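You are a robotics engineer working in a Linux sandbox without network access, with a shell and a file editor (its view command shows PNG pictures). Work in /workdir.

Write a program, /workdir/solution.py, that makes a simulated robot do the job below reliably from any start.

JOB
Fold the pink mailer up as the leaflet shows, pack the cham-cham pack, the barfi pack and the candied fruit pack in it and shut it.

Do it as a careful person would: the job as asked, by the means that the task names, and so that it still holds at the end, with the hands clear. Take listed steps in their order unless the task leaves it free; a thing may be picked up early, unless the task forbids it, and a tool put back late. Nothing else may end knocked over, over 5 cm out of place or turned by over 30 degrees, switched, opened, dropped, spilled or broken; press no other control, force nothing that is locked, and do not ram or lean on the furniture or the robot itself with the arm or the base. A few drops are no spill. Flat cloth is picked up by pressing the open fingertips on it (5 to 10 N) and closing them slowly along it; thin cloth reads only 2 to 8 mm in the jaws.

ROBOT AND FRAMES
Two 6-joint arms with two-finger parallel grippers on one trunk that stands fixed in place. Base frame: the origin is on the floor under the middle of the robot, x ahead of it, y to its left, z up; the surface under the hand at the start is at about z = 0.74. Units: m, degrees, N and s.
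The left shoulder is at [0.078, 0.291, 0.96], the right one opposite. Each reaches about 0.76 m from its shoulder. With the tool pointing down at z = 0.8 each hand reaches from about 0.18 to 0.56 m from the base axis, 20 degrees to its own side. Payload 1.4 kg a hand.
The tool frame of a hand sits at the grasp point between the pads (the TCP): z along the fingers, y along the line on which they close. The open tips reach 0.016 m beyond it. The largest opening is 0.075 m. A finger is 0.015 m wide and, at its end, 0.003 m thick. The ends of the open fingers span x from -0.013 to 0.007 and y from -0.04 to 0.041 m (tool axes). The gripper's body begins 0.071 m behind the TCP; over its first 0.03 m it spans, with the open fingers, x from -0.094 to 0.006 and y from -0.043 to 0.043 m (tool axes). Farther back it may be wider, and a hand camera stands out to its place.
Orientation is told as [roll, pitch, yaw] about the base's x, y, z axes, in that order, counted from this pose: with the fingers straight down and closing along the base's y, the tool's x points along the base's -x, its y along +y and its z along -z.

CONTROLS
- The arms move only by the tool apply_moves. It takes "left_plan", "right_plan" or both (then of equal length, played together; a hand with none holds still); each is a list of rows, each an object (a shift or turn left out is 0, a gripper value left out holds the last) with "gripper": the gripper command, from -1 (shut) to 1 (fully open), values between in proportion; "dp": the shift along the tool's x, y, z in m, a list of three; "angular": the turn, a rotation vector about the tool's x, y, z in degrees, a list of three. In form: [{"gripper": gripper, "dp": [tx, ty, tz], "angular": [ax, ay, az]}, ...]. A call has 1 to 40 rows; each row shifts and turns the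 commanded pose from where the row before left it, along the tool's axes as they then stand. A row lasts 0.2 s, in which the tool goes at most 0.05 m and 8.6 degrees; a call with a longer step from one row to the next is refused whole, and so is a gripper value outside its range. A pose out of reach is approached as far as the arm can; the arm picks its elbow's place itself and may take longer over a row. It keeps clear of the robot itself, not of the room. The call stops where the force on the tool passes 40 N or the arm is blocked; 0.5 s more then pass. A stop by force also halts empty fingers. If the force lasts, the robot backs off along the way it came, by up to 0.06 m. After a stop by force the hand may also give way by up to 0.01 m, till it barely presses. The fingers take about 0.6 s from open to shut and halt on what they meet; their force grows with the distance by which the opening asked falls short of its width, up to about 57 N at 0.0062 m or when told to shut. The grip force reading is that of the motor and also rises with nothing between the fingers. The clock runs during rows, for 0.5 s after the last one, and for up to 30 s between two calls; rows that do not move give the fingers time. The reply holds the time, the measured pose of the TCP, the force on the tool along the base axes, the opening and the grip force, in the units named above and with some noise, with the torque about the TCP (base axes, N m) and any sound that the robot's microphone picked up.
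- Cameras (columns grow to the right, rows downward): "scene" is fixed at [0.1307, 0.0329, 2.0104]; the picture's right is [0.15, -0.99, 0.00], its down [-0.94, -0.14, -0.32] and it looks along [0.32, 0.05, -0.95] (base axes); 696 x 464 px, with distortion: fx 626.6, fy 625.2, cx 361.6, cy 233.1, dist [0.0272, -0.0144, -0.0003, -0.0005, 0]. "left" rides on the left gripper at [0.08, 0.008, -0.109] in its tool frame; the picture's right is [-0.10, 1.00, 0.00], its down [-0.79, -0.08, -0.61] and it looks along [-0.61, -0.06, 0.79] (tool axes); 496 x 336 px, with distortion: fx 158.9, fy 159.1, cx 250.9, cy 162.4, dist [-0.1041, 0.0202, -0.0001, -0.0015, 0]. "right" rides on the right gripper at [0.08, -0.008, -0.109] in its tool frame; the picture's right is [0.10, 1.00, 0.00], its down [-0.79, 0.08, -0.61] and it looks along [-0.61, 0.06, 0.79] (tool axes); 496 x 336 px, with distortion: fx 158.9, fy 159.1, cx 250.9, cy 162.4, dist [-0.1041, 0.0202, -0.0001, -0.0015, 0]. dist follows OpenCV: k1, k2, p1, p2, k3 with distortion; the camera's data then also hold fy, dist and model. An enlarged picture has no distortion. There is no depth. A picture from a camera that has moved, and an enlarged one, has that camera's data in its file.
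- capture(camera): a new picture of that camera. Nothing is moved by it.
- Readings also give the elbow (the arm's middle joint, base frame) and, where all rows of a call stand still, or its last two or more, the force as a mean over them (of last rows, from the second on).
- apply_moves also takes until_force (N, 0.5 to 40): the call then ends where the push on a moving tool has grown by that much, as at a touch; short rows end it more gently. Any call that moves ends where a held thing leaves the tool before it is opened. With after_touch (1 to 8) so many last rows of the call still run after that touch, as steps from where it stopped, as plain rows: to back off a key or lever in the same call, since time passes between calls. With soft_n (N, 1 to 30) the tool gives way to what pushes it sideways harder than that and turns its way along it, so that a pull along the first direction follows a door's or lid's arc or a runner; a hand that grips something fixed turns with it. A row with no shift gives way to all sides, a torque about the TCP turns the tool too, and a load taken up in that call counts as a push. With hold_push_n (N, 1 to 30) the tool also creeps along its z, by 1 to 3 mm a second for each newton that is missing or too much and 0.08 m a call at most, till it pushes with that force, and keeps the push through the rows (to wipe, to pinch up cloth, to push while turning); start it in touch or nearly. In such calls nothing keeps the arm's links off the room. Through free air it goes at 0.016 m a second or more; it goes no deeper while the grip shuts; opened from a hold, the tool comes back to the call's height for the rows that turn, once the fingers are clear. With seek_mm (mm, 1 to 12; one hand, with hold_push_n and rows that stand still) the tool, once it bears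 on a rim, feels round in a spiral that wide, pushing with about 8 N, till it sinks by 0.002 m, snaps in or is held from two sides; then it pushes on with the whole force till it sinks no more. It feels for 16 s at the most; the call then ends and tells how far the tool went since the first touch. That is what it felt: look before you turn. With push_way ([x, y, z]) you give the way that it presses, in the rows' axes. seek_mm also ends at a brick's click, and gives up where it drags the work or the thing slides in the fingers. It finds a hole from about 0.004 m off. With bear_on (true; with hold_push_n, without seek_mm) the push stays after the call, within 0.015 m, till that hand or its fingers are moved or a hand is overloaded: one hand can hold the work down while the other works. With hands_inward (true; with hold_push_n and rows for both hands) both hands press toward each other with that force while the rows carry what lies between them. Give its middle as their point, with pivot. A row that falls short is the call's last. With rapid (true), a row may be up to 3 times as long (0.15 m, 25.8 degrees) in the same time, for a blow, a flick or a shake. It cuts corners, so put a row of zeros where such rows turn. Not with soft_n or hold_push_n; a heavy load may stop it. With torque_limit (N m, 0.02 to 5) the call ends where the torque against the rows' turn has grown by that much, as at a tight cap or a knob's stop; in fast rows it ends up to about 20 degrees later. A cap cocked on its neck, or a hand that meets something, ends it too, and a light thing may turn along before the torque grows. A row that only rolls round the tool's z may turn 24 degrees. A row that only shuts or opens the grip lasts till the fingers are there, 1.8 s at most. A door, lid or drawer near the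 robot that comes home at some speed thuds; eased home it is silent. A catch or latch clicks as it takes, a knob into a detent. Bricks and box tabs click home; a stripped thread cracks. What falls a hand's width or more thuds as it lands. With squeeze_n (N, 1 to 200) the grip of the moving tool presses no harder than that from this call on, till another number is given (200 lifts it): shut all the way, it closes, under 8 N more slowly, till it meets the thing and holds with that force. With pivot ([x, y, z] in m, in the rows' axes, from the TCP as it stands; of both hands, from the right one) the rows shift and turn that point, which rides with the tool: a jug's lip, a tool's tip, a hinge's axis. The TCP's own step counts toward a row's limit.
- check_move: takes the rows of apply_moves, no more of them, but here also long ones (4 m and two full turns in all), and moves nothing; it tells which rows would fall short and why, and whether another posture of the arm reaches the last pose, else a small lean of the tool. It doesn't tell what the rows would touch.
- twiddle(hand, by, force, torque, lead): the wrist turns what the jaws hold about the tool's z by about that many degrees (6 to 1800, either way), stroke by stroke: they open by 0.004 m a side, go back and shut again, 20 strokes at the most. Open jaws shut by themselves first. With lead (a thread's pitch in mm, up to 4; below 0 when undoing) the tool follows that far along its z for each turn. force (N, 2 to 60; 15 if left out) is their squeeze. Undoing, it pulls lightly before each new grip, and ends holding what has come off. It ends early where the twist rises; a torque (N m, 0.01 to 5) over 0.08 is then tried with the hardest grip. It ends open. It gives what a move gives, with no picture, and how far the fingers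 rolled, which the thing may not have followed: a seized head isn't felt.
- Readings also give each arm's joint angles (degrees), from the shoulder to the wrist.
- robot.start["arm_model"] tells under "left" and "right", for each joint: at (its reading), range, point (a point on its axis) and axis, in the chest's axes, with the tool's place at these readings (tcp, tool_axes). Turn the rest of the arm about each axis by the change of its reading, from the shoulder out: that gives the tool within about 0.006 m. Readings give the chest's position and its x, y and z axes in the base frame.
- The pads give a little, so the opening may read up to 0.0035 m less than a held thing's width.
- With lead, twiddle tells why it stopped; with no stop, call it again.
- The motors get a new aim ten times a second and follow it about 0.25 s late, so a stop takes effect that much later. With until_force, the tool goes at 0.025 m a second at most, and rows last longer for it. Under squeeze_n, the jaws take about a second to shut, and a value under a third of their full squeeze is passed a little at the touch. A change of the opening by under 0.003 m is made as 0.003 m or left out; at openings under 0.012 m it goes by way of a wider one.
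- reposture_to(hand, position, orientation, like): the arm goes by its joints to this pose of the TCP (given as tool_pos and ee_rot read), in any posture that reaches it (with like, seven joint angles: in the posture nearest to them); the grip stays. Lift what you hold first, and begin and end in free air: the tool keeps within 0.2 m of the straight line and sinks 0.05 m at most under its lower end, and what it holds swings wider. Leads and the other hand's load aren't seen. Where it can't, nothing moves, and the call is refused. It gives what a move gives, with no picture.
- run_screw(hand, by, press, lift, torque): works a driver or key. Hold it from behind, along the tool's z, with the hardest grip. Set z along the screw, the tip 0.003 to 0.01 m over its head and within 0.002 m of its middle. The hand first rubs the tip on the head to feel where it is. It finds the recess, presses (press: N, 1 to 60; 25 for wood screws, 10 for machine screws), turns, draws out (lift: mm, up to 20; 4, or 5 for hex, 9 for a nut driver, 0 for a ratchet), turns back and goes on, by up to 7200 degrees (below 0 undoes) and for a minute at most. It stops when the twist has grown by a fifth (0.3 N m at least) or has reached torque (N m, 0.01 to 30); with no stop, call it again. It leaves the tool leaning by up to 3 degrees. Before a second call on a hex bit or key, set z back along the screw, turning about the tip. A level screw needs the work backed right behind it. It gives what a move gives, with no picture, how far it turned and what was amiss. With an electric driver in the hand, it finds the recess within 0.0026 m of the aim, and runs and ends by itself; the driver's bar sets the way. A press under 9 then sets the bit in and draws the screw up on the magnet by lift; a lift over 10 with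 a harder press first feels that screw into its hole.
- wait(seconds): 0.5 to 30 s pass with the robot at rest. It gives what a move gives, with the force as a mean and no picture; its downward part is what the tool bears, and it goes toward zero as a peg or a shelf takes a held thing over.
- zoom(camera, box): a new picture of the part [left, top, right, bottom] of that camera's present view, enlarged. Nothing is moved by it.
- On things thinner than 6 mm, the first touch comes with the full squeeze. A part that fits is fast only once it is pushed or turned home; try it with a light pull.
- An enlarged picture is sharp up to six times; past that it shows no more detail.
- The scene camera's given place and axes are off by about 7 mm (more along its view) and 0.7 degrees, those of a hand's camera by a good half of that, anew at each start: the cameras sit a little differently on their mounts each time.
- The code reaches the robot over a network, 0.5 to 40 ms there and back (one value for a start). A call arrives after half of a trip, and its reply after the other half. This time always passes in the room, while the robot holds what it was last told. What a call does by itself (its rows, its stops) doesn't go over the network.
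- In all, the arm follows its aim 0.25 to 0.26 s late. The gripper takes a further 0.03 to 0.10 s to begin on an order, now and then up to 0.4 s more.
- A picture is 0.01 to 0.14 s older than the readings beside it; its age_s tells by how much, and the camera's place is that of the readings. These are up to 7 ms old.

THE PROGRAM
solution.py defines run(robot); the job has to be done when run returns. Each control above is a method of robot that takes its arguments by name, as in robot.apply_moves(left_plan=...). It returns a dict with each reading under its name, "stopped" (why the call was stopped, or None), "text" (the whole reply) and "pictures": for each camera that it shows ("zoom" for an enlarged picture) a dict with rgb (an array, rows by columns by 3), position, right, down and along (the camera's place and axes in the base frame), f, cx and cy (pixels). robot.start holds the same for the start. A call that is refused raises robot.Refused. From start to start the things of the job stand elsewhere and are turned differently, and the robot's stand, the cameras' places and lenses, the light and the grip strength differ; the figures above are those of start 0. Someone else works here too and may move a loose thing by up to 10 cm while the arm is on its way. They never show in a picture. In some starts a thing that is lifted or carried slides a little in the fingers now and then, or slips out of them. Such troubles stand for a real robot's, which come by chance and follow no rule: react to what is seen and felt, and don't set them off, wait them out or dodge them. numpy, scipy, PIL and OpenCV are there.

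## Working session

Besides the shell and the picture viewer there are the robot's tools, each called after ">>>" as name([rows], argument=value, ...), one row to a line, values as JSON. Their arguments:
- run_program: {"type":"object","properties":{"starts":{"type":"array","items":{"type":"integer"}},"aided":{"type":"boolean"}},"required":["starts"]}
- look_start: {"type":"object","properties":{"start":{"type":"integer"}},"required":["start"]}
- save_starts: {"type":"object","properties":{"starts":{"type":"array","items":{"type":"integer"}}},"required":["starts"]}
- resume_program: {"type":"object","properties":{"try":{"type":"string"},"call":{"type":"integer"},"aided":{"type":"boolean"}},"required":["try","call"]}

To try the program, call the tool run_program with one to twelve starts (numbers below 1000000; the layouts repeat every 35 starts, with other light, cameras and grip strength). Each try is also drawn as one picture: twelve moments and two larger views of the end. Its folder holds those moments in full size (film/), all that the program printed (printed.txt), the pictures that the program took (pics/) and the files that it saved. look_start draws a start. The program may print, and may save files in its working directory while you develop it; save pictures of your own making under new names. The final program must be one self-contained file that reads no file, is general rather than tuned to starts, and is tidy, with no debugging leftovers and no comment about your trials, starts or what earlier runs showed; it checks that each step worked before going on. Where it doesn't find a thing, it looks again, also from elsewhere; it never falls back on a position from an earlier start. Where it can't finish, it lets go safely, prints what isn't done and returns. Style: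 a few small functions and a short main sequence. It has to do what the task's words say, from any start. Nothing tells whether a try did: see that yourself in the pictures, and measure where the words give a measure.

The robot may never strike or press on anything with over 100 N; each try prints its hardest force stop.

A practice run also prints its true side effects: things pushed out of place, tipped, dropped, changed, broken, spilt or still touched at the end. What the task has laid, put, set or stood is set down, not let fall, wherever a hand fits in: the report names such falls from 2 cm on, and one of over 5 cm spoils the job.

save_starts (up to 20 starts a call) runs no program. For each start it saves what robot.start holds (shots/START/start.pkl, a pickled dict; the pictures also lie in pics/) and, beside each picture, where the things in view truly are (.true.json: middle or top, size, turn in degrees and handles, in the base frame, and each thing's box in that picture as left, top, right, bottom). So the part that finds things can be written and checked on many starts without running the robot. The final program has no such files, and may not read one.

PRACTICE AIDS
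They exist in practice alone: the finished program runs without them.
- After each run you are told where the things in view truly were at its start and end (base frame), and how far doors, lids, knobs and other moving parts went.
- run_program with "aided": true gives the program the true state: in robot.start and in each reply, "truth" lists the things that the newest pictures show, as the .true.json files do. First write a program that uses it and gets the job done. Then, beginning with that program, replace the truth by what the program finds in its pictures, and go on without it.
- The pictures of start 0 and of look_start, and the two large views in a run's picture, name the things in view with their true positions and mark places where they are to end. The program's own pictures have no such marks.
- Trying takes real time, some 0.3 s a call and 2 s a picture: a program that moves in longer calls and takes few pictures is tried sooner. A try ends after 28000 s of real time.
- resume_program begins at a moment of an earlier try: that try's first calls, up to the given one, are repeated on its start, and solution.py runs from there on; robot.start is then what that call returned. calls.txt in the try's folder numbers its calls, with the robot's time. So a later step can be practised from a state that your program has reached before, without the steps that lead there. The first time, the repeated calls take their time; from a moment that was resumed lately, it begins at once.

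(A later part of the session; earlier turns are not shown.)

```bash
cd /workdir; cat src/g_fold.py; cat dev/hooks.py
```

```text
# ---------------------------------------------------------------- moving the mailer

def itinerary(work, frame):
    """Poses by which the flat blank gets from a pose to its first place: to where it has room to turn, round, and on."""
    turn = wrap(angle_of(work.front_site) - angle_of(frame))
    if abs(turn) <= 25:
        return [frame, work.front_site]
    turned = [rot((angle_of(frame) + share * turn) * Z) for share in np.linspace(0, 1, int(abs(turn) / 56) + 2)]
    return [frame] + [pose(work.turning_centre - r @ BLANK_CENTRE, r) for r in turned] + [work.front_site]


def finger_spots(hand, frames):
    """Points of the blank on a hand's side, well inside its outline, the farthest from its centre first."""
    inner = clearance(~footprint(flat(frames[0]), 5)) > 22
    outward = hand.side * blend(frames[0], frames[-1], 0.5)[1, :3]
    spots = [BLANK_CENTRE + CARD * Z + radius * outward for radius in range(140, 55, -10)]
    return [spot for spot in spots if inner[cell_of(place(frames[0], spot))]]


def drag(work):
    """Slide the flat blank a stage toward its first place under two fingertips."""
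    stages = itinerary(work, work.box.frame)[:3]
    frames = [blend(a, b, share) for a, b in zip(stages, stages[1:]) if max(gap(a, b)) > 4 for share in np.linspace(0, 1, 7)[1:]]
    frames = [stages[0]] + frames
    paths = {}
    for hand in work.rig.hands:
        for spot in finger_spots(hand, frames):
            paths[hand] = paths.get(hand) or leaning_in(hand, [place(frame, spot) for frame in frames])
        if not paths.get(hand):
            raise Failed("the mailer lies out of reach")
    slide(work.rig, paths, force=6)
    work.box = Box(frames[-1], work.box.angles)


def carry(work, goal):
    """Slide the mailer to a place by its upright front wall, turning it where it is nearer to the robot."""
    rig, hand = work.rig, work.rig.right
    point, halfway = work.box.local([35, -93, CARD / 2], "front"), blend(work.box.frame, goal, 0.5)
    halfway[0, 3] = min(work.box.frame[0, 3], goal[0, 3])
    start, *path = (lean(frame, point, 1, 10, 4, X) for frame in (work.box.frame, halfway, goal))
    rig.travel({hand: [over(start, 110), raised(start, 40)]}, grip={hand: 36})
    take_card(rig, {hand: start})
    rig.move({hand: path}, step=10, rest=1)
    work.box = Box(goal, work.box.angles)
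    rig.grip({hand: 30}, rest=2)
    rig.back_off([hand], up=60)


def bring(work, site):
    """Have the mailer stand at a place, give or take a little."""
    for _ in range(20):
        distance, angle = gap(work.box.frame, site)
        if distance < 16 and angle < 7:
            return
        work.attempt(*((drag,) if work.box.angles["front"] < 60 else (carry, site)))
        work.look()
    raise Failed("the mailer could not be moved into place")


# ---------------------------------------------------------------- walls and ears

def pry(work, hand, edge, outward, camera, back, weight, roll, squeeze, shove):
    """Lift a flat panel by its cut edge: one fingertip stands on the card, the other pad grips the edge, the hand rolls."""
    rig, box = work.rig, work.box
    outward, camera = box.way(outward), box.way(camera)
    axis = np.cross(outward, Z)
    foot = box.at([*edge, CARD]) - 67 * outward
    fingers = -Z - slope(back) * axis * np.sign(axis @ camera)
    stance = raised(turn_about(foot, -3.5 * axis) @ aim(foot + 37.5 * outward, fingers, camera), 6 * np.sin(np.radians(back)))

    def standing(target, toe, push=0):
        torque = np.cross(foot - target[:3, 3], (toe - weight) * Z)
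        return target, np.r_[-(weight + toe) * Z - push * outward, torque / 1000]

    rig.travel({hand: [over(stance), raised(stance, 25)]}, grip={hand: 75})
    rig.move({hand: [stance, standing(stance, 4)]}, step=8)
    stance = pose(-4 * outward) @ stance
    rig.move({hand: standing(stance, 4)}, grip={hand: 0}, rest=4, squeeze_n=squeeze)
    rolled = [pose(-a * a / 300 * outward) @ turn_about(foot, a * axis) @ stance for a in np.linspace(3, roll, 7)]
    rolled = [target for target in rolled if hand.joints_for(target, hand.goal)[1] < 1] or rolled[:1]
    rig.move({hand: [standing(stance, 4, shove)] + [standing(target, -3, shove) for target in rolled]}, step=5)
    rig.move({hand: [rolled[-1], raised(rolled[-1], 4)]}, grip={hand: 75}, squeeze_n=200)
    rig.move({hand: raised(turn_about(foot, -roll * axis) @ rolled[-1], 70)})


def push_over(work, s, name, edge, stance, holder, weight, push, step):
    """While one hand holds the card down, a fingertip goes under a lifted panel and lays it far over till it is creased."""
    rig, box = work.rig, work.box
    hand, other = hand_on(rig, s)
    outward = np.cross(Z, PANELS[name][2])

    def on_panel(point, angle):
        return by_pad(stance(np.r_[point[:2], max(point[2], 1.75)], angle), box.way(outward), 26)

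    def swing(angles, push=0.0, seat=0.0):
        path = []
        for angle in angles:
            bent = box.bent({name: angle})
            force = bent.way(push * Z - seat * np.clip((60 - angle) / 30, 0, 1) * outward, name)
            path.append((on_panel(bent.local([*edge, 0] - 10 * outward, name), angle), force))
        return {hand: path, other: [(holder, -weight * Z - force * [1, 1, 0]) for _, force in path]}

    rim, angle = box.local([*edge, 0], name), box.angles[name]
    outside, under = (on_panel(rim + reach * outward - 12 * Z, angle) for reach in (10, -6))
    rig.travel({hand: [over(outside), raised(outside, 35)], other: [over(holder), raised(holder, 25)]}, grip={hand: 26, other: 0})
    rig.move({other: [holder, (holder, -weight * Z)]}, step=8)
    rig.move({hand: [outside, (under, box.way(-2.2 * outward))]}, step=8)
    rig.move(swing(np.linspace(angle + 4, 157, 12), push, 2), step=step)
    rig.robot.wait(seconds=8)
    rig.move(swing([140, 120, 100, 81]), step=12)
    rig.back_off(rig.hands, up=85)


def pry_front(work):
    roll, back, shove = (27, 12, 6) if work.box.angles["front"] < 5 else (35, 15, 5)
    pry(work, work.rig.right, (45, -109.3), -Y, X, back, 22, roll, 14, shove)


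def push_front(work):
    frame = work.box.frame
    push_over(work, 1, "front", (18, -109.3), lambda point, a: lean(frame, point, 1, 33, np.interp(a, [30, 100], [27, 10]), X),
              lowest(lean(frame, [-30, 16, CARD], -1, 32, -8)), weight=16, push=3.5, step=6)


def fold_front(work):
    """Raise the front wall."""
    work.look()
    pried = 0
    for _ in range(8):
        if work.box.angles["front"] > 68:
            return
        if pried == 0 or gap(work.box.frame, work.front_site)[0] > 40:
            bring(work, work.front_site)
        if work.box.angles["front"] < 13 or pried < 2:
            pried += work.attempt(pry_front)
            work.look({"front": min(work.box.angles["front"] + 9, 20)})
        else:
            work.attempt(push_front)
            work.look({"front": 84})
    raise Failed("the front wall does not stay up")


def push_back_ear(work, s):
    frame = work.box.frame
    push_over(work, s, ("back ear", s), (s * 133.5, 74), lambda point, a: lean(frame, point, s, np.clip(60 - a / 2, 12, 36), 5),
              lowest(lean(frame, [-s * 35, 80, CARD], -s, 22, 5)), weight=10, push=1.5, step=8)


def turn_front_ear(work, s):
    """Grip an ear of the upright front wall and swing it far in."""
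    rig, box, name = work.rig, work.box, ("front ear", s)
    hand, other = hand_on(rig, s)

    def on_ear(angle):
        return box.bent({name: angle, "front": (box.angles["front"] + 92) / 2}).panel(name) @ aim([s * 119, -76, 1.5], Y, -s * X)

    start, holder = box.angles[name], lowest(lean(box.frame, [-s * 130, 10, CARD], -s, 15, 0))
    while start < box.angles[name] + 24 and hand.posture_for(over(on_ear(start), 110)) is None:
        start += 4
    rig.travel({hand: [over(on_ear(start), 110), raised(on_ear(start), 45)], other: [over(holder), raised(holder, 25)]},
               grip={hand: 40 + start - box.angles[name], other: 0})
    rig.move({other: [holder, (holder, -10 * Z)]}, step=8)
    take_card(rig, {hand: on_ear(start)})
    rig.move({hand: [on_ear(angle) for angle in np.linspace(start, 160, 9)]}, step=8, rest=1)
    rig.robot.wait(seconds=8)
    rig.move({hand: [on_ear(angle) for angle in (140, 120, 97)]}, step=12)
    rig.grip({hand: 25}, rest=2)
    rig.back_off(rig.hands, up=80)


def fold_ear(work, name):
    """Crease an ear so that it stays turned in."""
    kind, s = name
    for _ in range(4):
        if np.greater(gap(work.box.frame, work.ear_site), (22, 8)).any():
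            bring(work, work.ear_site)
        if kind == "back ear" and work.box.angles[name] < 20:
            work.attempt(pry, hand_on(work.rig, s)[0], (s * 133.5, 74), s * X, -Y, 10, 19, 26, 12, 2)
            work.look({name: 10})
        work.attempt(push_back_ear if kind == "back ear" else turn_front_ear, s)
        work.look({name: 94})
        if work.box.angles[name] > 70:
            return
    raise Failed(f"a {kind} does not stay turned in")


def fold_ears(work):
    """Crease all four ears."""
    work.box = work.box.bent({("front ear", 1): 8, ("front ear", -1): 8})
    for name in (("back ear", 1), ("back ear", -1), ("front ear", 1), ("front ear", -1)):
        fold_ear(work, name)


def on_back_ear(box, s, angle, pitch, along, out):
    """Fingertip pose on a back ear with the back wall at an angle."""
    return lean(box.frame, box.bent({"back": angle}).local([s * 85, 51.5 + along, out + 1.5], "back"), s, 0, pitch)


def raising(box, target, moment, weight=5):
    """Station that turns the back wall with a moment (N mm) while it presses its crease onto the table."""
    force = -weight * Z
    torque = (np.cross(box.at([0, 51.5, 1.5]) - target[:3, 3], force) @ box.way(X) + moment) * box.way(X)
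    return target, np.r_[force, torque / 1000]


def on_side(frame, s):
    """Fingertip pose that holds both ears of a side, or its finished wall."""
    return lean(frame, [s * 85, 10, 18], s, 0, 42)


def raise_back(work):
    """Raise the back wall by its ears, hand over hand, and shift the mailer to its next place on the way.

    The left hand ends holding both left ears, with the wall a little short of square so that the sides' tops clear it.
    """
    rig, box, there = work.rig, work.box, Box(work.tray_site, work.box.angles)
    left, right = rig.hands
    start, half = box.angles["back"], max(box.angles["back"], 45)

    def first(box, angle):
        return on_back_ear(box, -1, angle, angle, 24, 28)

    def second(box, angle):
        return on_back_ear(box, 1, angle, angle - 37, 30, 33)

    rig.travel({left: [over(first(box, start), 110), first(box, start) @ pose(-40 * Z)]}, grip={left: 36})
    take_card(rig, {left: first(box, start)})
    turns = ((10, 250), (20, 350), (30, 250), (half, 180))
    rig.move({left: [raising(box, first(box, angle), moment) for angle, moment in turns if angle >= start]}, step=7, rest=1)
    ear = second(box.following(left), half)
    rig.travel({right: [over(ear @ pose(-45 * Z), 120), ear @ pose(-45 * Z)]}, grip={right: 36})
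    take_card(rig, {right: ear})
    rig.move({left: raising(there, first(there, half), 90, 2), right: raising(there, second(there, half), 90, 2)}, step=6, rest=2)
    work.box = there
    rig.move({left: first(there, half), right: raising(there, second(there, half), 170)}, grip={left: 36}, rest=1)
    rig.back_off([left], 40)
    rig.travel({left: lean(there.frame, [-140, -15, 115], -1, 10, 35)})
    rig.move({right: [raising(there, second(there, angle), 170) for angle in np.linspace(half, 88, 6)]}, step=7, rest=1)
    work.box = there.bent({"back": 88}).following(right)
    ears = on_side(work.box.frame, -1)
    rig.travel({left: ears @ pose(-55 * Z)}, grip={left: 36})
    take_card(rig, {left: ears})
    rig.move({right: right.tips(right.goal)}, grip={right: 25}, rest=2)
    rig.back_off([right], 50)


def roll_side(work, s):
    """Lift a side from the table, roll it over the ears and press its tab home, while the other hand holds the far side."""
    rig, box = work.rig, work.box
    hand, other = hand_on(rig, s)
    hold, clicks = other.tips(other.goal), rig.clicks

    def at(point, out=0, force=(0, 0), opening=0):
        target = lean(box.frame, [s * point[0], -6, point[1]], s, out, 33) @ pose(5 * X)
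        target = target @ pose(np.sign(target[:3, 1] @ box.way(s * X)) * opening / 2 * Y)
        return target, box.way([s * force[0], 0, force[1]]), opening

    def lifting(angle, push):
        bend = max(angle, 67)
        point = polar(polar(polar((88.3, 1.5), 122, angle), -17, bend), 5, bend - 90)
        force = polar(polar((0, 0), push, angle + 90), -np.interp(angle, [20, 60], [2.5, 0]), angle)
        return at(point, np.interp(angle, [60, 95], [32, 22]), force)

    def topping(angle, push, opening, out):
        return at(polar(polar((86.5, 60), 45, angle), 3.5, angle - 90), out, polar((0, 0), push, angle + 90), opening)

    def tucking(angle, push, out):
        point = polar(polar((82, 59.5), 42, angle), 1.5, angle - 90)
        return at(point, out, polar((0, 0), push, angle + 90), 96 - point[0])

    rig.travel({hand: at((215, 90), 32)[0]}, grip={hand: 0})
    rig.move({other: turn_about(box.at([-s * 88, 0, 0]), box.way(-s * 8 * Y)) @ hold, hand: at((228, 40), 32)}, step=15, rest=1)
    rig.move({hand: [at((222, 16), 32), at((200, 14), 32)]}, step=12)
    rig.move({other: (hold, -5 * Z), hand: lifting(17, 1.5)}, step=8)
    rig.move({hand: [lifting(*a) for a in ((25, 2), (35, 1.5), (50, 1.2), (65, 1.2), (80, 1.2), (92, 1.2))]}, step=12)
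    rig.move({hand: [topping(*a) for a in ((100, 3, 0, 20), (115, 4.5, 0, 18), (135, 3, 0, 15), (135, 3, 45, 15),
                                           (150, 2.5, 52, 12), (165, 2.5, 56, 10), (180, 2.5, 58, 10))]}, step=6)
    rig.move({hand: [tucking(*a) for a in ((190, 3, 10), (205, 3, 10), (220, 2.5, 8), (235, 2.5, 6), (250, 2.5, 3),
                                           (258, 2.5, 0))]}, step=5, rest=1)
    rig.move({hand: at((86, 25))[0]}, rest=1)
    rig.grip({hand: 0}, rest=4)
    for squeeze in (6, 6, 4, 8):
        if rig.clicks == clicks:
            stroke_down(rig, hand, at((86, 27))[0], at((86, 10))[0], squeeze)
    rig.grip({hand: 22}, rest=2, squeeze_n=200)
    rig.back_off([hand], 72)


def stroke_down(rig, hand, high, low, squeeze):
    """Squeeze a rolled side lightly, which holds its tab over the slot, and stroke it down."""
    rig.grip({hand: 18}, rest=2)
    rig.move({hand: high}, rest=1)
    rig.grip({hand: 0}, rest=5, squeeze_n=squeeze)
    rig.move({hand: [(high, -6 * Z), (low, -10 * Z), (low, -10 * Z), low]}, step=3)


def press_top(work, s):
    """Press a rolled side fully home with the fingertips' edge across its top."""
    rig, hand = work.rig, hand_on(work.rig, s)[0]
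    top = lean(work.box.frame, [s * 83, -8, 62], s, -3, 10, s * X)
    rig.travel({hand: [over(top, 120), raised(top, 18)]}, grip={hand: 0})
    rig.move({hand: [top, (top, -13 * Z)]}, step=6, rest=3)
    rig.back_off([hand], up=45)


def rolled(s):
    return {(name, s): 90 for name in ("outer", "top", "inner", "front ear", "back ear")}


TRAY = {"front": 90, "back": 90} | rolled(1) | rolled(-1)


def fold_right_side(work):
    """Raise the back wall and roll the right side, which locks it."""
    rig = work.rig
    for _ in range(3):
        if work.attempt(raise_back):
            work.look({"back": 88}, [rig.right])
            if work.box.angles["back"] > 75:
                break
            release(rig)
        work.look({"back": 45})
    else:
        raise Failed("the back wall could not be held up")
    roll_side(work, 1)
    rig.move({rig.left: rig.left.tips(rig.left.goal)}, grip={rig.left: 30}, rest=2)
    rig.back_off([rig.left], 55, 30)
    work.box = work.box.bent(rolled(1))
    work.look({"back": 90, ("outer", 1): 90})
    if min(work.box.angles["back"], work.box.angles["outer", 1]) < 75:
        raise Failed("the right side has come undone")
    press_top(work, 1)


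def fold_left_side(work):
    """Hold the finished right side and roll the left one."""
    rig = work.rig
    wall = on_side(work.box.frame, 1)
    rig.travel({rig.right: [over(wall @ pose(-72 * Z), 110), wall @ pose(-72 * Z)]}, grip={rig.right: 36})
    rig.move({rig.right: wall}, step=12)
    rig.grip({rig.right: 0})
    roll_side(work, -1)
    rig.move({rig.right: wall}, grip={rig.right: 30}, rest=2)
    rig.back_off([rig.right], 72, 20)
    work.box = work.box.bent(TRAY)
    work.look({("outer", 1): 90, ("outer", -1): 90})
    if min(work.box.angles["outer", s] for s in (1, -1)) < 75:
        raise Failed("a side has come undone")
    press_top(work, -1)
    work.box = work.box.bent(TRAY)
    work.look()


# ---- dev hooks
import pickle, json, time, os, builtins, traceback, sys
np.set_printoptions(precision=1, suppress=True, linewidth=200)
_log = open('log.txt', 'w') if 'NOLOG' not in globals() else None
def log(*a, **k):
    builtins.print(*[round(float(x), 2) if isinstance(x, (float, np.floating)) else x for x in a], **k, file=_log, flush=True)
SHORT = {'front wall': 'F', 'back wall': 'B', 'lid': 'L', 'tuck flap': 'T'}
NAMES = {'front wall': 'front', 'back wall': 'back', 'lid': 'lid', 'tuck flap': 'flap'}
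for _s, _k in (('left', -1), ('right', 1)):
    for _n, _m, _c in (('front ear', 'front ear', 'fe'), ('back ear', 'back ear', 'be'), ('lid wing', 'wing', 'w'), ('outer wall', 'outer', 'o'), ('wall top', 'top', 't'), ('inner wall', 'inner', 'i')):
        NAMES[f'{_s} {_n}'] = (_m, _k); SHORT[f'{_s} {_n}'] = _s[0] + _c
KEY = {NAMES[n]: SHORT[n] for n in NAMES}
class G: work = None; spy = None; shift = np.eye(4); looks = 0; first = {}
class Spy:
    """counts calls, keeps truth"""
    def __init__(s, robot, n=0):
        s._r = robot; s.start = robot.start; s.Refused = robot.Refused; s.n = n; s.truth = {}; s.fresh = {}; s.clock = 0; s.force = {}; s.note(robot.start); G.spy = s
    def note(s, r):
        if r.get('truth'): s.fresh = {t['name'].replace('pink mailer ', ''): t for t in r['truth']}; s.truth.update(s.fresh)
        s.clock = r.get('clock', s.clock)
        for h in ('left', 'right'): s.force[h] = np.array(r.get(h + '_ft_force', s.force.get(h, np.zeros(3))))
        if r.get('stopped'): log('  STOP', s.n, r['stopped'][:200])
        for line in r.get('text', '').split('\n'):
            if any(w in line.lower() for w in ('sound', 'click', 'thud', 'short', 'heard')): log('  TEXT', s.n, line[:260])
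    def __getattr__(s, name):
        if name.startswith('_'): raise AttributeError(name)
        def f(**k):
            try: r = getattr(s._r, name)(**k)
            except s.Refused as e:
                log('  REFUSED', s.n, str(e)[:300]); raise
            s.n += 1; s.note(r); return r
        return f
def true_frame(t): return on_table(t['centre'][0]*1000, t['centre'][1]*1000, t['yaw'])
def tbox(t=None, f=None):
    t, f = t or G.spy.truth, f or t or G.spy.fresh
    if 'pink mailer' not in t: return None
    m = t['pink mailer']; yaw = [m['yaw']]
    for n, off in (('back wall', 0), ('front wall', 180), ('right outer wall', -90), ('left outer wall', 90)):
        if n in f and 'pink mailer' in f: yaw.append(m['yaw'] + wrap(np.degrees(np.arctan2(f[n]['axis'][1], f[n]['axis'][0])) - off - m['yaw']))
    return Box(G.shift @ on_table(m['centre'][0]*1000, m['centre'][1]*1000, np.mean(yaw)), {NAMES[n]: v['now'] for n, v in t.items() if n in NAMES})
def diff(a, b, m=360): e = inverse(b) @ a; return np.r_[e[:2, 3], (angle_of(e) + m/2) % m - m/2]
def xy(f): return f'[{f[0,3]:.0f} {f[1,3]:.0f} y{angle_of(f):.0f}]'
def angs(b): return ' '.join(f'{KEY[n]}{a:.0f}' for n, a in b.angles.items() if n in KEY and abs(a) > 0.6)
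def tr():
    b = tbox()
    if b is None: return ''
    m = G.spy.truth['pink mailer']
    return f"{xy(b.frame)}{'' if m['tilt'] == 0 else ' t%d' % m['tilt']} " + angs(b)
def tpacks():
    b = tbox(); out = ''
    for n, t in G.spy.truth.items():
        if 'pack' in n:
            p = place(G.shift, np.array(t['centre']) * 1000); l = place(inverse(b.frame), p)
            out += f" {n[:4]}" + (f"in{l.round()}y{wrap(t['yaw'] - angle_of(b.frame)):.0f}" if abs(l[0]) < 90 and abs(l[1]) < 60 else f"{p.round()}y{t['yaw']:.0f}") + (f"t{t['tilt']}" if t['tilt'] else '')
    return out
def caller():
    f = sys._getframe(2)
    while f.f_code.co_name in ('travel', 'grip', 'back_off', 'both', '<genexpr>', '<dictcomp>', '_move'): f = f.f_back
    return f'{f.f_code.co_name}:{f.f_lineno}'
_move0 = Rig.move
def _move(rig, plans, *a, **k):
    try: return _move0(rig, plans, *a, **k)
    finally:
        if G.work is not None:
            out = f'#{G.spy.n} t{G.spy.clock:.0f} {caller()} '; box = (tbox() or G.work.box).frame
            for h in plans:
                p = h.tips()[:3, 3]; e = p - h.tips(h.goal)[:3, 3]
                out += f'{h.name[0]}{place(inverse(box), p).round().astype(int).tolist()} e{(e @ box[:3, :3]).round().astype(int).tolist()} r{gap(h.tips(), h.tips(h.goal))[1]:.0f} w{h.width:.1f} '.replace(',', '')
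            log(out + '| ' + tr())
Rig.move = _move
def pack_view(v):
    return v.lens, cv2.imencode('.jpg', v.rgb, [1, 96, cv2.IMWRITE_JPEG_SAMPLING_FACTOR, cv2.IMWRITE_JPEG_SAMPLING_FACTOR_444])[1], v.name, v.q, v.frame, v.gain
def unpack_view(lens, jpg, name, q, frame, gain):
    v = View(dict(lens, rgb=cv2.imdecode(jpg, 1)), name, q); v.frame, v.gain = frame, gain; return v
_view0 = View.__init__
def _view(v, picture, *a):
    _view0(v, picture, *a); v.rgb = np.ascontiguousarray(np.asarray(picture['rgb'])[..., :3]).astype(np.uint8)
View.__init__ = _view
def dump(kind, views, **more):
    if _log is None: return
    pickle.dump(dict(views=[pack_view(v) for v in views], truth=G.spy.truth, fresh=G.spy.fresh, shift=G.shift, **more), open(f'{kind}_{G.spy.n:03d}.pkl', 'wb'))
def undump(path):
    d = pickle.load(open(path, 'rb')); d['views'] = [unpack_view(*v) for v in d['views']]; return d
_fit0 = fit_box
def fit_box(views, box, names=(), *a, **k):
    t0 = time.process_time(); found, agreed = _fit0(views, box, names, *a, **k)
    if _log:
        b = tbox(); dump('look', views, frame=box.frame, angles=box.angles, names=names)
        log(f'LOOK #{G.spy.n} agreed {agreed:.2f} {xy(found.frame)} moved', diff(found.frame, box.frame), *(['err', diff(found.frame, b.frame)] if b else []),
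            *[f'{KEY[n]}{found.angles[n]:.0f}' + (f'/{b.angles[n]:.0f}' if b else '') for n in names], f'cpu{time.process_time() - t0:.1f}', tpacks() if b else '')
    return found, agreed
_fitp0 = fit_pack
def fit_pack(views, pack, frame, *a, **k):
    found, agreed = _fitp0(views, pack, frame, *a, **k)
    if _log:
        t = G.spy.truth.get(pack.name)
        if len(views) < 10: dump('pack', views, frame=frame, name=pack.name)
        log(f'PACK #{G.spy.n} {pack.name[:5]} agreed {agreed:.2f} {xy(found)}', *(['err', diff(found, G.shift @ true_frame(t), 90)] if t else []))
    return found, agreed
_attempt0 = Work.attempt
def _attempt(work, action, *a, **k):
    def logged(*a):
        try: return action(*a)
        except Exception as e: log('FAILED', action.__name__, type(e).__name__, str(e)[:200]); raise
    log('TRY', action.__name__, *[x.name if hasattr(x, 'name') else xy(x) if getattr(x, 'shape', 0) == (4, 4) else x for x in a[:2]])
    return _attempt0(work, logged, *a, **k)
Work.attempt = _attempt
_cal0 = calibrate
def calibrate(rig):
    blank, views = _cal0(rig)
    if _log:
        if 'pink mailer' in G.spy.truth: G.shift = np.eye(4); G.shift = blank @ inverse(tbox().frame)
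        log('CAL', xy(blank), 'shift', diff(G.shift @ on_table(400, 0, 0), on_table(400, 0, 0)), 't', G.spy.clock, [h.offsets for h in rig.hands])
    return blank, views
def save(work, tag):
    rig = work.rig
    d = {k: v for k, v in work.__dict__.items() if k not in ('rig', 'box', 'loose', 'views', 'packed')}
    pk = lambda ps: [{k: v for k, v in p.__dict__.items() if k not in ('colour', 'shaded')} for p in ps]
    pickle.dump(dict(n=G.spy.n, truth=G.spy.truth, shift=G.shift, hands=[h.__dict__ for h in rig.hands], rig={k: v for k, v in rig.__dict__.items() if k not in ('left', 'right', 'hands', 'robot')},
                     work=d, box=(work.box.frame, work.box.angles), loose=pk(work.loose), views=[pack_view(v) for v in work.views]), open(f'ck_{tag}.pkl', 'wb'))
    log('CHECKPOINT', tag, 'call', G.spy.n, 't', G.spy.clock, f'cpu{time.process_time():.0f}')
def load_rig(robot, d):
    rig = Rig.__new__(Rig); rig.__dict__.update(d['rig']); rig.hands = (Hand.__new__(Hand), Hand.__new__(Hand))
    for h, v in zip(rig.hands, d['hands']): h.__dict__.update(v)
    rig.left, rig.right = rig.hands; rig.robot = Spy(robot, d['n']); rig.robot.truth = dict(d['truth'], **rig.robot.truth); G.shift = d['shift']
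    return rig
def load(robot, path):
    d = pickle.load(open('/workdir/runs/' + path, 'rb'))
    work = Work.__new__(Work); work.__dict__.update(d['work']); work.rig = load_rig(robot, d); work.box = Box(*d['box']); work.views = [unpack_view(*v) for v in d['views']]
    work.loose = []
    for p in packs():
        for v in d['loose']:
            if v['name'] == p.name: p.frame = v['frame']; work.loose.append(p)
    G.work = work
    return work
def sites(work): return f'edge {work.edge} front {xy(work.front_site)} ear {xy(work.ear_site)} tray {xy(work.tray_site)} turn {work.turning_centre[:2].round()}'
RESUME, UNTIL = None, None
def run(robot):
    t0 = time.time(); names = [s.__name__ for s in STEPS]; steps = list(STEPS); rig = None
    try:
        if RESUME:
            work = load(robot, f'{RESUME[0]}/ck_{RESUME[1]}.pkl'); steps = steps[names.index(RESUME[1]):]; rig = work.rig
        else:
            rig = Rig(Spy(robot)); G.work = work = Work(rig)
        log('SITES', sites(work))
        for step in steps:
            save(work, step.__name__)
            if step.__name__ == UNTIL: break
            step(work)
        log('END', G.spy.clock, tr(), tpacks() if tbox() else '')
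    except (Failed, robot.Refused) as e:
        log('GIVEN UP', G.spy.n, e, '|', ' > '.join(f'{f.name}:{f.lineno}' for f in traceback.extract_tb(e.__traceback__))); release(rig); print('given up:', e)
    except Exception: log(traceback.format_exc()); print('crash')
    log('real', time.time() - t0, 'cpu', time.process_time())
```

```bash
cd /workdir; cat tools/brief.sh tools/off.py tools/dry.py tools/t7.py tools/build.sh tools/ed.py; ls runs | tail -14; for s in 27 0 10; do echo "=== $s"; awk '/CHECKPOINT pack_all/{f=1} f' runs/068_start$s/log.txt | grep -v '^#' | cut -c1-230 | head -70; done
```

```text
#!/bin/bash
# brief.sh run: looks, tries and failures of a run
grep -E "LOOK|TRY|FAILED|STOP|TEXT|REFUSED|GIVEN|real|CHECKPOINT|END|Error|File" /workdir/runs/$1/log.txt | sed -E 's/ cpu[0-9.]+ .*//; s/agreed //; s/ +/ /g' | cut -c1-${2:-150}
# offline: exec sources, load a checkpoint without robot
NOLOG=1
import glob
exec(''.join(open(f).read() for f in sorted(glob.glob('/workdir/src/*.py')))+open('/workdir/dev/hooks.py').read())

class Dummy:
    start={}; Refused=Exception
def offline(path): return load(Dummy(),path)
def _seg(a,b,n): return np.linspace(a,b,n)
def hand_points(w):
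    P=[];tag=[]
    def add(p,t): p=np.reshape(p,(-1,3)); P.append(p); tag.extend([t]*len(p))
    for s in(1,-1):
        for z in np.arange(0,-69,-4.):
            rear=np.interp(-z,[0,50,61,68],[-5.5,-52,-70,-95]); th=np.interp(-z,[0,25,68],[2.5,6.5,24])
            for x in np.linspace(6.3,rear,int((6.3-rear)/8)+2):
                f=1 if x>-15 else 0.5
                add([[x,s*w/2,z],[x,s*(w/2+th*f),z]],'tip' if z>-13 else 'finger')
    g=lambda xs,ys,zs: np.stack(np.meshgrid(xs,ys,zs),-1)
    add(g(_seg(-96,6.5,9),_seg(-w/2-36,w/2+36,8),[-68,-78]),'carriage')
    add(g(_seg(-96,6.5,9),_seg(-42,42,7),[-78,-102]),'body')
    for z in range(-110,-200,-15): add([[-44+29*np.cos(a),29*np.sin(a),z] for a in np.arange(0,6.28,.6)],'motor')
    add(g(_seg(-15,80,9),[0],[-138]),'stick'); add(g([72,102],[-20,20],[-122,-150]),'camera')
    return np.vstack(P),np.array(tag)
def arm_points(h,q,w):
    P,t=hand_points(w); P=place(h.tips(q),P)
    _,pts,ax=h.chain(q+h.offsets); pts=place(h.base,pts); S=[];sph=np.array([[1,0,0],[-1,0,0],[0,1,0],[0,-1,0],[0,0,1],[0,0,-1]])
    for c,r in [(pts[4]+ax[4]*d,32) for d in(-60,-30,0,25)]+[(pts[3],38)]+[(p,32) for p in _seg(pts[3],pts[2],7)]: S.append(c+r*sph)
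    S=np.vstack(S); return np.vstack([P,S]),np.r_[t,['wrist']*len(S)]
def panel_gap(box,name,P):
    l=place(inverse(box.panel(name)),P); o=PANELS[name][3]; a,b=o,np.roll(o,-1,0); d=b-a
    t=np.clip(((l[:,None,:2]-a)*d).sum(-1)/(d*d).sum(-1),0,1); e=np.linalg.norm(l[:,None,:2]-a-t[...,None]*d,axis=-1).min(1)*~inside(o,l)
    return np.hypot(e,np.maximum(abs(l[:,2]-1.5)-1.5,0))
from scipy.spatial import cKDTree
def check(tag,box,items,skip=(),near=8):
    """items: {hand:(pose,w)}"""
    out=f'{tag}:'; A={}
    for h,(T,w) in items.items():
        h.range[2,0]=18
        q,m=h.joints_for(T,h.goal)
        if m>1: q,m=min((h.joints_for(T,s) for s in(h.zero,np.array([0,30,100,0,90,0.]))),key=lambda r:r[1])
        if m<1: h.goal=q
        P,t=A[h]=arm_points(h,q,w); out+=f' {h.name[0]}{q.round().astype(int).tolist()}'+(f' MISS{m:.0f}' if m>1 else '')
        body=t!='tip'; z=P[body,2]-TABLE; i=z.argmin()
        if t[body][i]!='finger' and z[i]<40: out+=f' table:{t[body][i]}{z[i]:.0f}'
        mid=(abs(P[:,1])<260)&(P[:,2]<1000)
        if P[mid,0].min()<190: out+=f' trunk x{P[mid,0].min():.0f}'
        for n in PANELS:
            if n in skip: continue
            d=panel_gap(box,n,P[body]); i=d.argmin()
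            if d[i]<near: out+=f' {n}:{t[body][i]}{d[i]:.0f}'
    if len(A)==2:
        (P,t),(Q,u)=A.values(); d,j=cKDTree(Q).query(P); i=d.argmin(); out+=f' hands {t[i]}/{u[j[i]]} {d[i]:.0f}'
    print(out.replace("'",''))
exec(open('/workdir/tools/sv.py').read())
class DryRobot:
    start={}; Refused=KeyError; n=0; clock=0; truth={}; fresh={}
    def wait(s,**k): pass
STAT={}
def dry_play(rig,rows,**o):
    for steps in zip(*rows.values()):
        for h,s in zip(rows,steps): h.command,h.goal,h.lead,h.load,h.opening=s; h.q=h.goal; h.width=max(2,h.opening)
        pts={}
        for h in rig.hands:
            P,t=pts[h]=arm_points(h,h.q,h.width); mid=(abs(P[:,1])<260)&(P[:,2]<1000)
            def low(k,v): STAT[h.name[0]+k]=min(STAT.get(h.name[0]+k,1e9),v)
            C,ct=arm_points(h,h.solve(h.command,h.q)[0]-h.offsets,h.width)
            low('T',min(C[(ct!='wrist')&(ct!='motor')&(C[:,2]<850),0].min(initial=900)-158,C[ct=='motor',0].min()-160))
            low('z',P[(t!='tip')&(t!='finger'),2].min()-TABLE)
            m=np.minimum(h.q-h.range[:,0],h.range[:,1]-h.q)
            for i in range(6):
                if m[i]<10: low(f'j{i+1}',m[i])
        if len(rows)==2 or 1:
            d=cKDTree(pts[rig.left][0]).query(pts[rig.right][0][::3])[0].min(); STAT['hh']=min(STAT.get('hh',1e9),d)
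Rig.play=dry_play; Rig.move=_move0
def dry(work,action,*a):
    STAT.clear()
    for h in work.rig.hands: h.goal=h.q=h.posture_for(lookouts(h,work.box)[0]); h.command=h.chain(h.q)[0]; h.opening=h.width=0; h.load=np.zeros(6)
    try: action(work,*a); r='ok  '
    except Failed as e: r='FAIL '+str(e)[4:]+' '
    return r+' '.join(f'{k}{v:.0f}' for k,v in sorted(STAT.items()) if not(k[1]=='T' and v>60 or k[1]=='z' and v>35 or k=='hh' and v>40))
exec(open('/workdir/tools/dry.py').read())
w=offline('065_start7/ck_fold_front.pkl'); w.rig.robot=DryRobot(); w.rig.clicks=0
A={'front':84,('front ear',1):92,('front ear',-1):92,('back ear',1):96,('back ear',-1):96}
for x,y,yaw,ty in ((330,0,-90,0),(330,0,-84,0),(350,50,-90,95),(405,50,-80,95),(405,0,-98,0)):
    f=on_table(x,y,yaw); w.tray_site=on_table(405,ty,-90); r=[]
    w.box=Box(f,A); r.append(dry(w,raise_back)); w.box=Box(w.tray_site,A|{'back':52}); r.append(dry(w,raise_back))
    for s in (1,-1):
        w.box=Box(f,{'front':84,('front ear',s):8}); r.append(dry(w,turn_front_ear,s))
        w.box=Box(f,{'front':84}); r.append(dry(w,pry,hand_on(w.rig,s)[0],(s*133.5,74),s*X,-Y,10,19,26,12,2))
        w.box=Box(f,{'front':84,('back ear',s):10}); r.append(dry(w,push_back_ear,s))
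    print(x,y,yaw,' | '.join(r))
for s in S:
    w,d=survey_work(s); w.rig.robot=DryRobot(); w.rig.clicks=0; r=[]
    for k in range(6):
        r.append(dry(w,drag))
        if max(gap(w.box.frame,w.front_site))<5: break
    print(s,sites(w),' | '.join(r))
#!/bin/bash
# build.sh <exp files>: dev build
cd /workdir; cat src/*.py dev/hooks.py "$@" > solution.py; python3 -m py_compile solution.py
import glob,re
def sub(old,new,count=1):
    hits=[p for p in sorted(glob.glob('/workdir/src/*.py')) if old in open(p).read()]
    assert len(hits)==1,(len(hits),old[:80]); s=open(hits[0]).read(); assert count==0 or s.count(old)==count,(s.count(old),old[:80])
    open(hits[0],'w').write(s.replace(old,new))
def func(name,new):
    """replace a top-level function or a method (name with leading spaces)"""
    ind=name[:len(name)-len(name.lstrip())]; pat=re.compile(r'^'+ind+'def '+name.strip()+r'\(.*?(?=\n+^(?:'+(ind+r'\S|' if ind else '')+r'\S)|\n*\Z)',re.S|re.M)
    hits=[p for p in sorted(glob.glob('/workdir/src/*.py')) if pat.search(open(p).read())]
    assert len(hits)==1,(len(hits),name); s=open(hits[0]).read(); assert len(pat.findall(s))==1,name
    s=pat.sub(lambda m:new.strip('\n') if new.strip() else '@@GONE@@',s).replace('@@GONE@@\n\n\n','').replace('@@GONE@@\n\n','')
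    open(hits[0],'w').write(s)
065_start34
065_start7
066_start7
067_start27
068_start0
068_start1
068_start10
068_start19
068_start21
068_start27
068_start28
068_start31
068_start7
068_start9
=== 27
CHECKPOINT pack_all call 286 t 669.3 cpu33
TRY put_in cham-cham pack
PACK #288 cham- agreed 0.93 [415 -306 y30] err [-1.5 -2.7 -0.3]
LOOK #298 agreed 0.72 [397 -2 y-90] moved [ 1.  -2.5 -1. ] err [ 0.7  1.  -0.2] cpu0.2  chamin[ 4. 13. 15.]y-179 barf[427. 292. 750.]y4 cand[ 724. -217.  750.]y-154
LOOK #301 agreed 0.67 [398 -2 y-90] moved [ 1.  -2.  -0.5] err [0.7 1.5 0.3] cpu0.5  chamin[ 4. 13. 15.]y-179 barf[427. 292. 750.]y4 cand[ 724. -217.  750.]y-154
PACK #301 cham- agreed 0.68 [413 -6 y-90] err [-0.5 -3.6 -0. ]
TRY put_in barfi pack
PACK #303 barfi agreed 0.86 [428 297 y4] err [0.8 5.1 0.2]
LOOK #313 agreed 0.70 [397 -0 y-90] moved [-2.  -1.  -0.2] err [-1.3  0.5  0. ] cpu0.2  chamin[ 4. 13. 15.]y-179 barfin[-30.   5.  37.]y0 cand[ 724. -217.  750.]y-154
LOOK #316 agreed 0.63 [398 -0 y-90] moved [-2.  0.  0.] err [-1.3  1.5  0.3] cpu0.4  chamin[ 4. 13. 15.]y-179 barfin[-30.   5.  37.]y0 cand[ 724. -217.  750.]y-154
PACK #316 barfi agreed 0.66 [405 30 y-91] err [-1.9  3.  -0.5]
TRY pull candied fruit pack right
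LOOK #323 agreed 0.70 [396 -1 y-90] moved [ 1.  -1.8 -0.5] err [-0.3 -0.2 -0.2] cpu0.2  chamin[ 4. 13. 15.]y-179 barfin[-30.   5.  37.]y0 cand[ 724. -217.  750.]y-153
LOOK #326 agreed 0.63 [397 -1 y-90] moved [ 1.  -0.2  0.2] err [-0.3  1.3  0.5] cpu0.5  chamin[ 4. 13. 15.]y-179 barfin[-30.   5.  37.]y0 cand[ 724. -217.  750.]y-153
PACK #326 candi agreed -0.07 [729 -210 y132] err [-7.  -4.3 15.7]
PACK #330 candi agreed 0.57 [293 -253 y168] err [ 403.  -158.1  -38.3]
TRY put_in candied fruit pack
PACK #332 candi agreed 0.23 [272 -372 y177] err [474.8 -61.4 -29.3]
PACK #336 candi agreed 0.54 [292 -255 y163] err [ 404.7 -156.8  -42.8]
FAILED put_in Failed the candied fruit pack is not in the jaws
LOOK #346 agreed 0.71 [394 -2 y-90] moved [ 0.2 -3.  -0.5] err [-0.  -1.7  0.1] cpu0.2  chamin[ 4. 13. 15.]y-179 barfin[-30.   5.  37.]y0 cand[ 724. -217.  750.]y-153
LOOK #349 agreed 0.63 [397 -0 y-90] moved [-1. -0.  0.] err [-1.3  1.3  0.6] cpu0.4  chamin[ 4. 13. 15.]y-179 barfin[-30.   5.  37.]y0 cand[ 724. -217.  750.]y-153
PACK #349 candi agreed -0.88 [419 -41 y-43] err [ 196.1 -292.7   20.2]
PACK #353 candi agreed 0.68 [295 -65 y-12] err [ 318.  -326.2  -38.3]
TRY put_in candied fruit pack
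PACK #355 candi agreed -0.13 [205 -167 y-176] err [ 443.9 -274.6  -22.3]
PACK #359 candi agreed 0.70 [296 -65 y-4] err [ 317.1 -325.7  -30.3]
FAILED put_in Failed the candied fruit pack is not in the jaws
LOOK #369 agreed 0.71 [395 -3 y-90] moved [ 2.5 -2.  -0.5] err [ 1.2 -0.7  0.1] cpu0.2  chamin[ 4. 13. 15.]y-179 barfin[-30.   5.  37.]y0 cand[ 724. -217.  750.]y-153
LOOK #372 agreed 0.63 [398 -3 y-90] moved [2.2 0.2 0. ] err [1.  1.5 0.6] cpu0.4  chamin[ 4. 13. 15.]y-179 barfin[-30.   5.  37.]y0 cand[ 724. -217.  750.]y-153
PACK #372 candi agreed -0.88 [424 -26 y-2] err [ 185.  -304.3  -28.3]
PACK #376 candi agreed 0.49 [289 -238 y36] err [ 399.6 -174.     9.7]
TRY put_in candied fruit pack
PACK #378 candi agreed -0.03 [239 -292 y32] err [ 468.5 -147.6    5.7]
PACK #382 candi agreed 0.46 [288 -239 y30] err [ 401.1 -173.5    3.7]
FAILED put_in Failed the candied fruit pack is not in the jaws
LOOK #392 agreed 0.70 [396 -3 y-90] moved [ 0.5 -2.  -0.9] err [ 1.5 -0.5 -0.3] cpu0.3  chamin[ 4. 13. 15.]y-179 barfin[-30.   5.  37.]y0 cand[ 724. -217.  750.]y-153
LOOK #395 agreed 0.63 [398 -3 y-90] moved [0.8 0.  0. ] err [1.7 1.5 0.6] cpu0.4  chamin[ 4. 13. 15.]y-179 barfin[-30.   5.  37.]y0 cand[ 724. -217.  750.]y-153
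PACK #395 candi agreed -0.88 [425 -32 y3] err [ 186.8 -298.2  -23.8]
PACK #399 candi agreed 0.53 [291 -245 y24] err [ 401.1 -166.8   -2.3]
TRY put_in candied fruit pack
PACK #401 candi agreed -0.03 [230 -285 y30] err [ 473.9 -158.1    3.7]
PACK #405 candi agreed 0.89 [294 154 y1] err [ 221.9 -523.   -25.3]
PACK #407 candi agreed -0.03 [220 86 y66] err [ 318.1 -495.    39.7]
PACK #411 candi agreed 0.48 [288 -238 y32] err [ 401.  -173.7    5.7]
PACK #413 candi agreed -0.02 [234 -287 y32] err [ 470.9 -153.8    5.2]
PACK #417 candi agreed 0.91 [294 154 y1] err [ 221.9 -523.   -25.3]
PACK #419 candi agreed -0.01 [222 91 y112] err [ 314.4 -498.1   -4.3]
PACK #423 candi agreed 0.90 [294 154 y0] err [ 222.1 -522.8  -25.8]
FAILED put_in Failed the candied fruit pack is not in the jaws
LOOK #433 agreed 0.70 [396 -1 y-90] moved [-2.  -1.7 -0.5] err [-0.3 -0.2  0.1] cpu0.2  chamin[ 4. 13. 15.]y-179 barfin[-30.   5.  37.]y0 cand[ 724. -217.  750.]y-153
LOOK #436 agreed 0.63 [398 -0 y-90] moved [-3.   0.  -0.2] err [-1.3  1.5  0.3] cpu0.5  chamin[ 4. 13. 15.]y-179 barfin[-30.   5.  37.]y0 cand[ 724. -217.  750.]y-153
PACK #436 candi agreed -0.87 [419 -39 y-34] err [ 195.4 -294.5   30. ]
PACK #440 candi agreed 0.49 [289 -242 y28] err [ 401.7 -170.1    1.7]
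GIVEN UP 440 the candied fruit pack could not be put in | run:1843 > pack_all:1187
real 1048.51 cpu 46.41
=== 0
CHECKPOINT pack_all call 268 t 618.4 cpu25
TRY put_in cham-cham pack
PACK #270 cham- agreed 0.94 [595 -232 y34] err [ 2.3 -2.6 -0.3]
LOOK #280 agreed 0.76 [396 21 y-88] moved [ 2.  -3.8  0. ] err [1.5 1.1 0. ] cpu0.2  chamin[10. 12. 15.]y-180 barf[459. 371. 750.]y-36 cand[ 681. -160.  750.]y-81
LOOK #283 agreed 0.71 [396 20 y-88] moved [ 2.8 -4.   0.2] err [2.3 0.8 0.3] cpu0.5  chamin[10. 12. 15.]y-180 barf[459. 371. 750.]y-36 cand[ 681. -160.  750.]y-81
PACK #283 cham- agreed 0.56 [409 9 y-88] err [-2.8 -2.2  0.1]
TRY put_in barfi pack
PACK #285 barfi agreed 0.67 [460 373 y144] err [-0.3  2.3  0.2]
LOOK #295 agreed 0.72 [395 23 y-88] moved [-3.5 -1.  -0.1] err [-1.2 -0.2  0.2] cpu0.2  chamin[10. 12. 15.]y-180 barfin[-30.   4.  37.]y0 cand[ 681. -160.  750.]y-81
LOOK #298 agreed 0.65 [396 23 y-88] moved [-3.5  0.   0.1] err [-1.2  0.8  0.4] cpu0.4  chamin[10. 12. 15.]y-180 barfin[-30.   4.  37.]y0 cand[ 681. -160.  750.]y-81
PACK #298 barfi agreed 0.61 [401 55 y-90] err [-2.6  2.6 -1.3]
TRY put_in candied fruit pack
PACK #300 candi agreed 0.90 [682 -160 y11] err [0.8 1.9 2.2]
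  STOP 304 stopped in row 5 (right hand): the held thing left the tool; the commanded pose is now the measured one
FAILED put_in Failed the candied fruit pack is not in the jaws
LOOK #312 agreed 0.72 [395 19 y-88] moved [ 4.  -1.  -0.5] err [ 2.8 -0.2 -0.1] cpu0.2  chamin[10. 12. 15.]y-180 barfin[-30.   4.  37.]y0 cand[ 672. -170.  750.]y-87
LOOK #315 agreed 0.65 [396 20 y-88] moved [ 3.  -0.3 -0.2] err [1.8 0.6 0.2] cpu0.5  chamin[10. 12. 15.]y-180 barfin[-30.   4.  37.]y0 cand[ 672. -170.  750.]y-87
PACK #315 candi agreed -0.75 [423 -15 y2] err [-167.1 -241.8   -0.5]
PACK #319 candi agreed 0.84 [255 -597 y12] err [ 406.6 -437.7    9.7]
TRY put_in candied fruit pack
PACK #321 candi agreed 0.22 [192 -561 y24] err [ 367.3 -499.2   21.2]
PACK #325 candi agreed 0.86 [257 -596 y-8] err [ 405.6 -435.7  -10.8]
PACK #327 candi agreed -0.05 [185 -617 y-24] err [ 422.9 -508.6  -26.8]
PACK #331 candi agreed 0.86 [258 -592 y-6] err [ 401.5 -434.    -8.8]
FAILED put_in Failed the candied fruit pack is not in the jaws
LOOK #341 agreed 0.73 [394 21 y-88] moved [-1.  -2.  -0.2] err [ 0.8 -1.4 -0.1] cpu0.2  chamin[10. 12. 15.]y-180 barfin[-30.   4.  37.]y0 cand[ 672. -170.  750.]y-87
LOOK #344 agreed 0.65 [396 22 y-88] moved [-1.5 -0.2  0.2] err [0.3 0.3 0.4] cpu0.4  chamin[10. 12. 15.]y-180 barfin[-30.   4.  37.]y0 cand[ 672. -170.  750.]y-87
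PACK #344 candi agreed -0.76 [413 -22 y-80] err [-160.6 -251.9    7.2]
PACK #348 candi agreed 0.63 [256 -127 y-10] err [ -63.1 -413.9  -12.8]
TRY put_in candied fruit pack
PACK #350 candi agreed 0.87 [346 -6 y-2] err [-179.6 -318.1   -5.3]
FAILED put_in Failed there is no room to grip the candied fruit pack
LOOK #357 agreed 0.73 [395 20 y-88] moved [ 1.5 -1.  -0.5] err [ 1.8 -0.7 -0.1] cpu0.2  chamin[10. 12. 15.]y-180 barfin[-30.   4.  37.]y0 cand[ 672. -170.  750.]y-87
LOOK #360 agreed 0.66 [396 20 y-88] moved [ 2.   0.  -0.1] err [2.3 0.3 0.3] cpu0.4  chamin[10. 12. 15.]y-180 barfin[-30.   4.  37.]y0 cand[ 672. -170.  750.]y-87
PACK #360 candi agreed -0.78 [430 -19 y-38] err [-162.5 -235.   -40.9]
PACK #364 candi agreed 0.81 [260 -195 y0] err [   4.7 -413.7   -2.8]
TRY put_in candied fruit pack
PACK #366 candi agreed -0.14 [192 -261 y177] err [  67.6 -484.3   -5.8]
PACK #370 candi agreed 0.85 [259 -198 y0] err [   8.  -414.3   -2.8]
  TEXT 371 right hand out of reach, approached as far as the arm can: row 15 (row 15: the arm would meet the robot's body; short by 0.01 m and 0.0 degrees)
  TEXT 372 right hand out of reach, approached as far as the arm can: row 1 (row 1: the arm would meet the robot's body; short by 0.01 m and 0.0 degrees)
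  TEXT 373 right hand out of reach, approached as far as the arm can: row 1 (row 1: the arm would meet the robot's body; short by 0.01 m and 0.0 degrees)
  TEXT 374 right hand out of reach, approached as far as the arm can: row 1 (row 1: the arm would meet the robot's body; short by 0.01 m and 0.0 degrees)
  TEXT 375 right hand out of reach, approached as far as the arm can: row 1 (row 1: the arm would meet the robot's body; short by 0.01 m and 0.0 degrees)
  TEXT 376 right hand out of reach, approached as far as the arm can: row 1 (row 1: the arm would meet the robot's body; short by 0.011 m and 0.0 degrees)
  TEXT 377 right hand out of reach, approached as far as the arm can: row 1 (row 1: the arm would meet the robot's body; short by 0.009 m and 0.0 degrees)
  TEXT 378 right hand out of reach, approached as far as the arm can: row 1 (row 1: the arm would meet the robot's body; short by 0.008 m and 0.0 degrees)
  TEXT 379 right hand out of reach, approached as far as the arm can: row 1 (row 1: the arm would meet the robot's body; short by 0.008 m and 0.0 degrees)
  TEXT 380 right hand out of reach, approached as far as the arm can: row 1 (row 1: the arm would meet the robot's body; short by 0.007 m and 0.0 degrees)
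  TEXT 381 right hand out of reach, approached as far as the arm can: row 1 (row 1: the arm would meet the robot's body; short by 0.006 m and 0.0 degrees)
FAILED put_in Failed the candied fruit pack is not in the jaws
LOOK #389 agreed 0.73 [395 21 y-89] moved [-1.  -1.  -0.5] err [ 1.3 -0.7 -0.2] cpu0.2  chamin[10. 12. 15.]y-180 barfin[-30.   4.  37.]y0 cand[ 672. -170.  750.]y-87
LOOK #392 agreed 0.65 [396 21 y-88] moved [-1.  0.  0.] err [1.3 0.3 0.3] cpu0.4  chamin[10. 12. 15.]y-180 barfin[-30.   4.  37.]y0 cand[ 672. -170.  750.]y-87
PACK #392 candi agreed -0.76 [414 -23 y-84] err [-159.8 -250.5    3.1]
PACK #396 candi agreed 0.81 [260 -201 y1] err [  11.2 -414.    -1.8]
GIVEN UP 396 the candied fruit pack could not be put in | run:1843 > pack_all:1187
real 943.95 cpu 32.77
=== 10
CHECKPOINT pack_all call 243 t 545.9 cpu19
TRY put_in cham-cham pack
PACK #245 cham- agreed 0.93 [666 -155 y34] err [-0.8  2.8  0. ]
LOOK #255 agreed 0.67 [407 68 y37] moved [-40.5   3.2 126.6] err [  2.3  87.7 175.9] cpu0.3  cham[410.  15. 752.]y-92 barf[328. 375. 750.]y57 cand[ 432. -272.  750.]y-177
LOOK #258 agreed 0.95 [353 137 y-139] moved [-110.   -50.8  -49.4] err [-2.1 -0.2 -0.1] cpu0.6  cham[410.  15. 752.]y-92 barf[328. 375. 750.]y57 cand[ 432. -272.  750.]y-177
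PACK #258 cham- agreed 0.00 [514 -15 y-107] err [ 29.8 103.9 -16.9]
PACK #262 cham- agreed 0.09 [412 14 y89] err [ 1.1  1.7 -0.5]
PACK #266 cham- agreed 0.16 [411 14 y90] err [1.  1.2 0.5]
PACK #270 cham- agreed 0.15 [412 15 y90] err [0.3 1.2 0.5]
PACK #274 cham- agreed 0.10 [412 15 y89] err [ 0.3  1.2 -0.5]
GIVEN UP 274 the cham-cham pack is nowhere to be seen | run:1843 > pack_all:1185 > hunt:903
real 779.52 cpu 21.78
```

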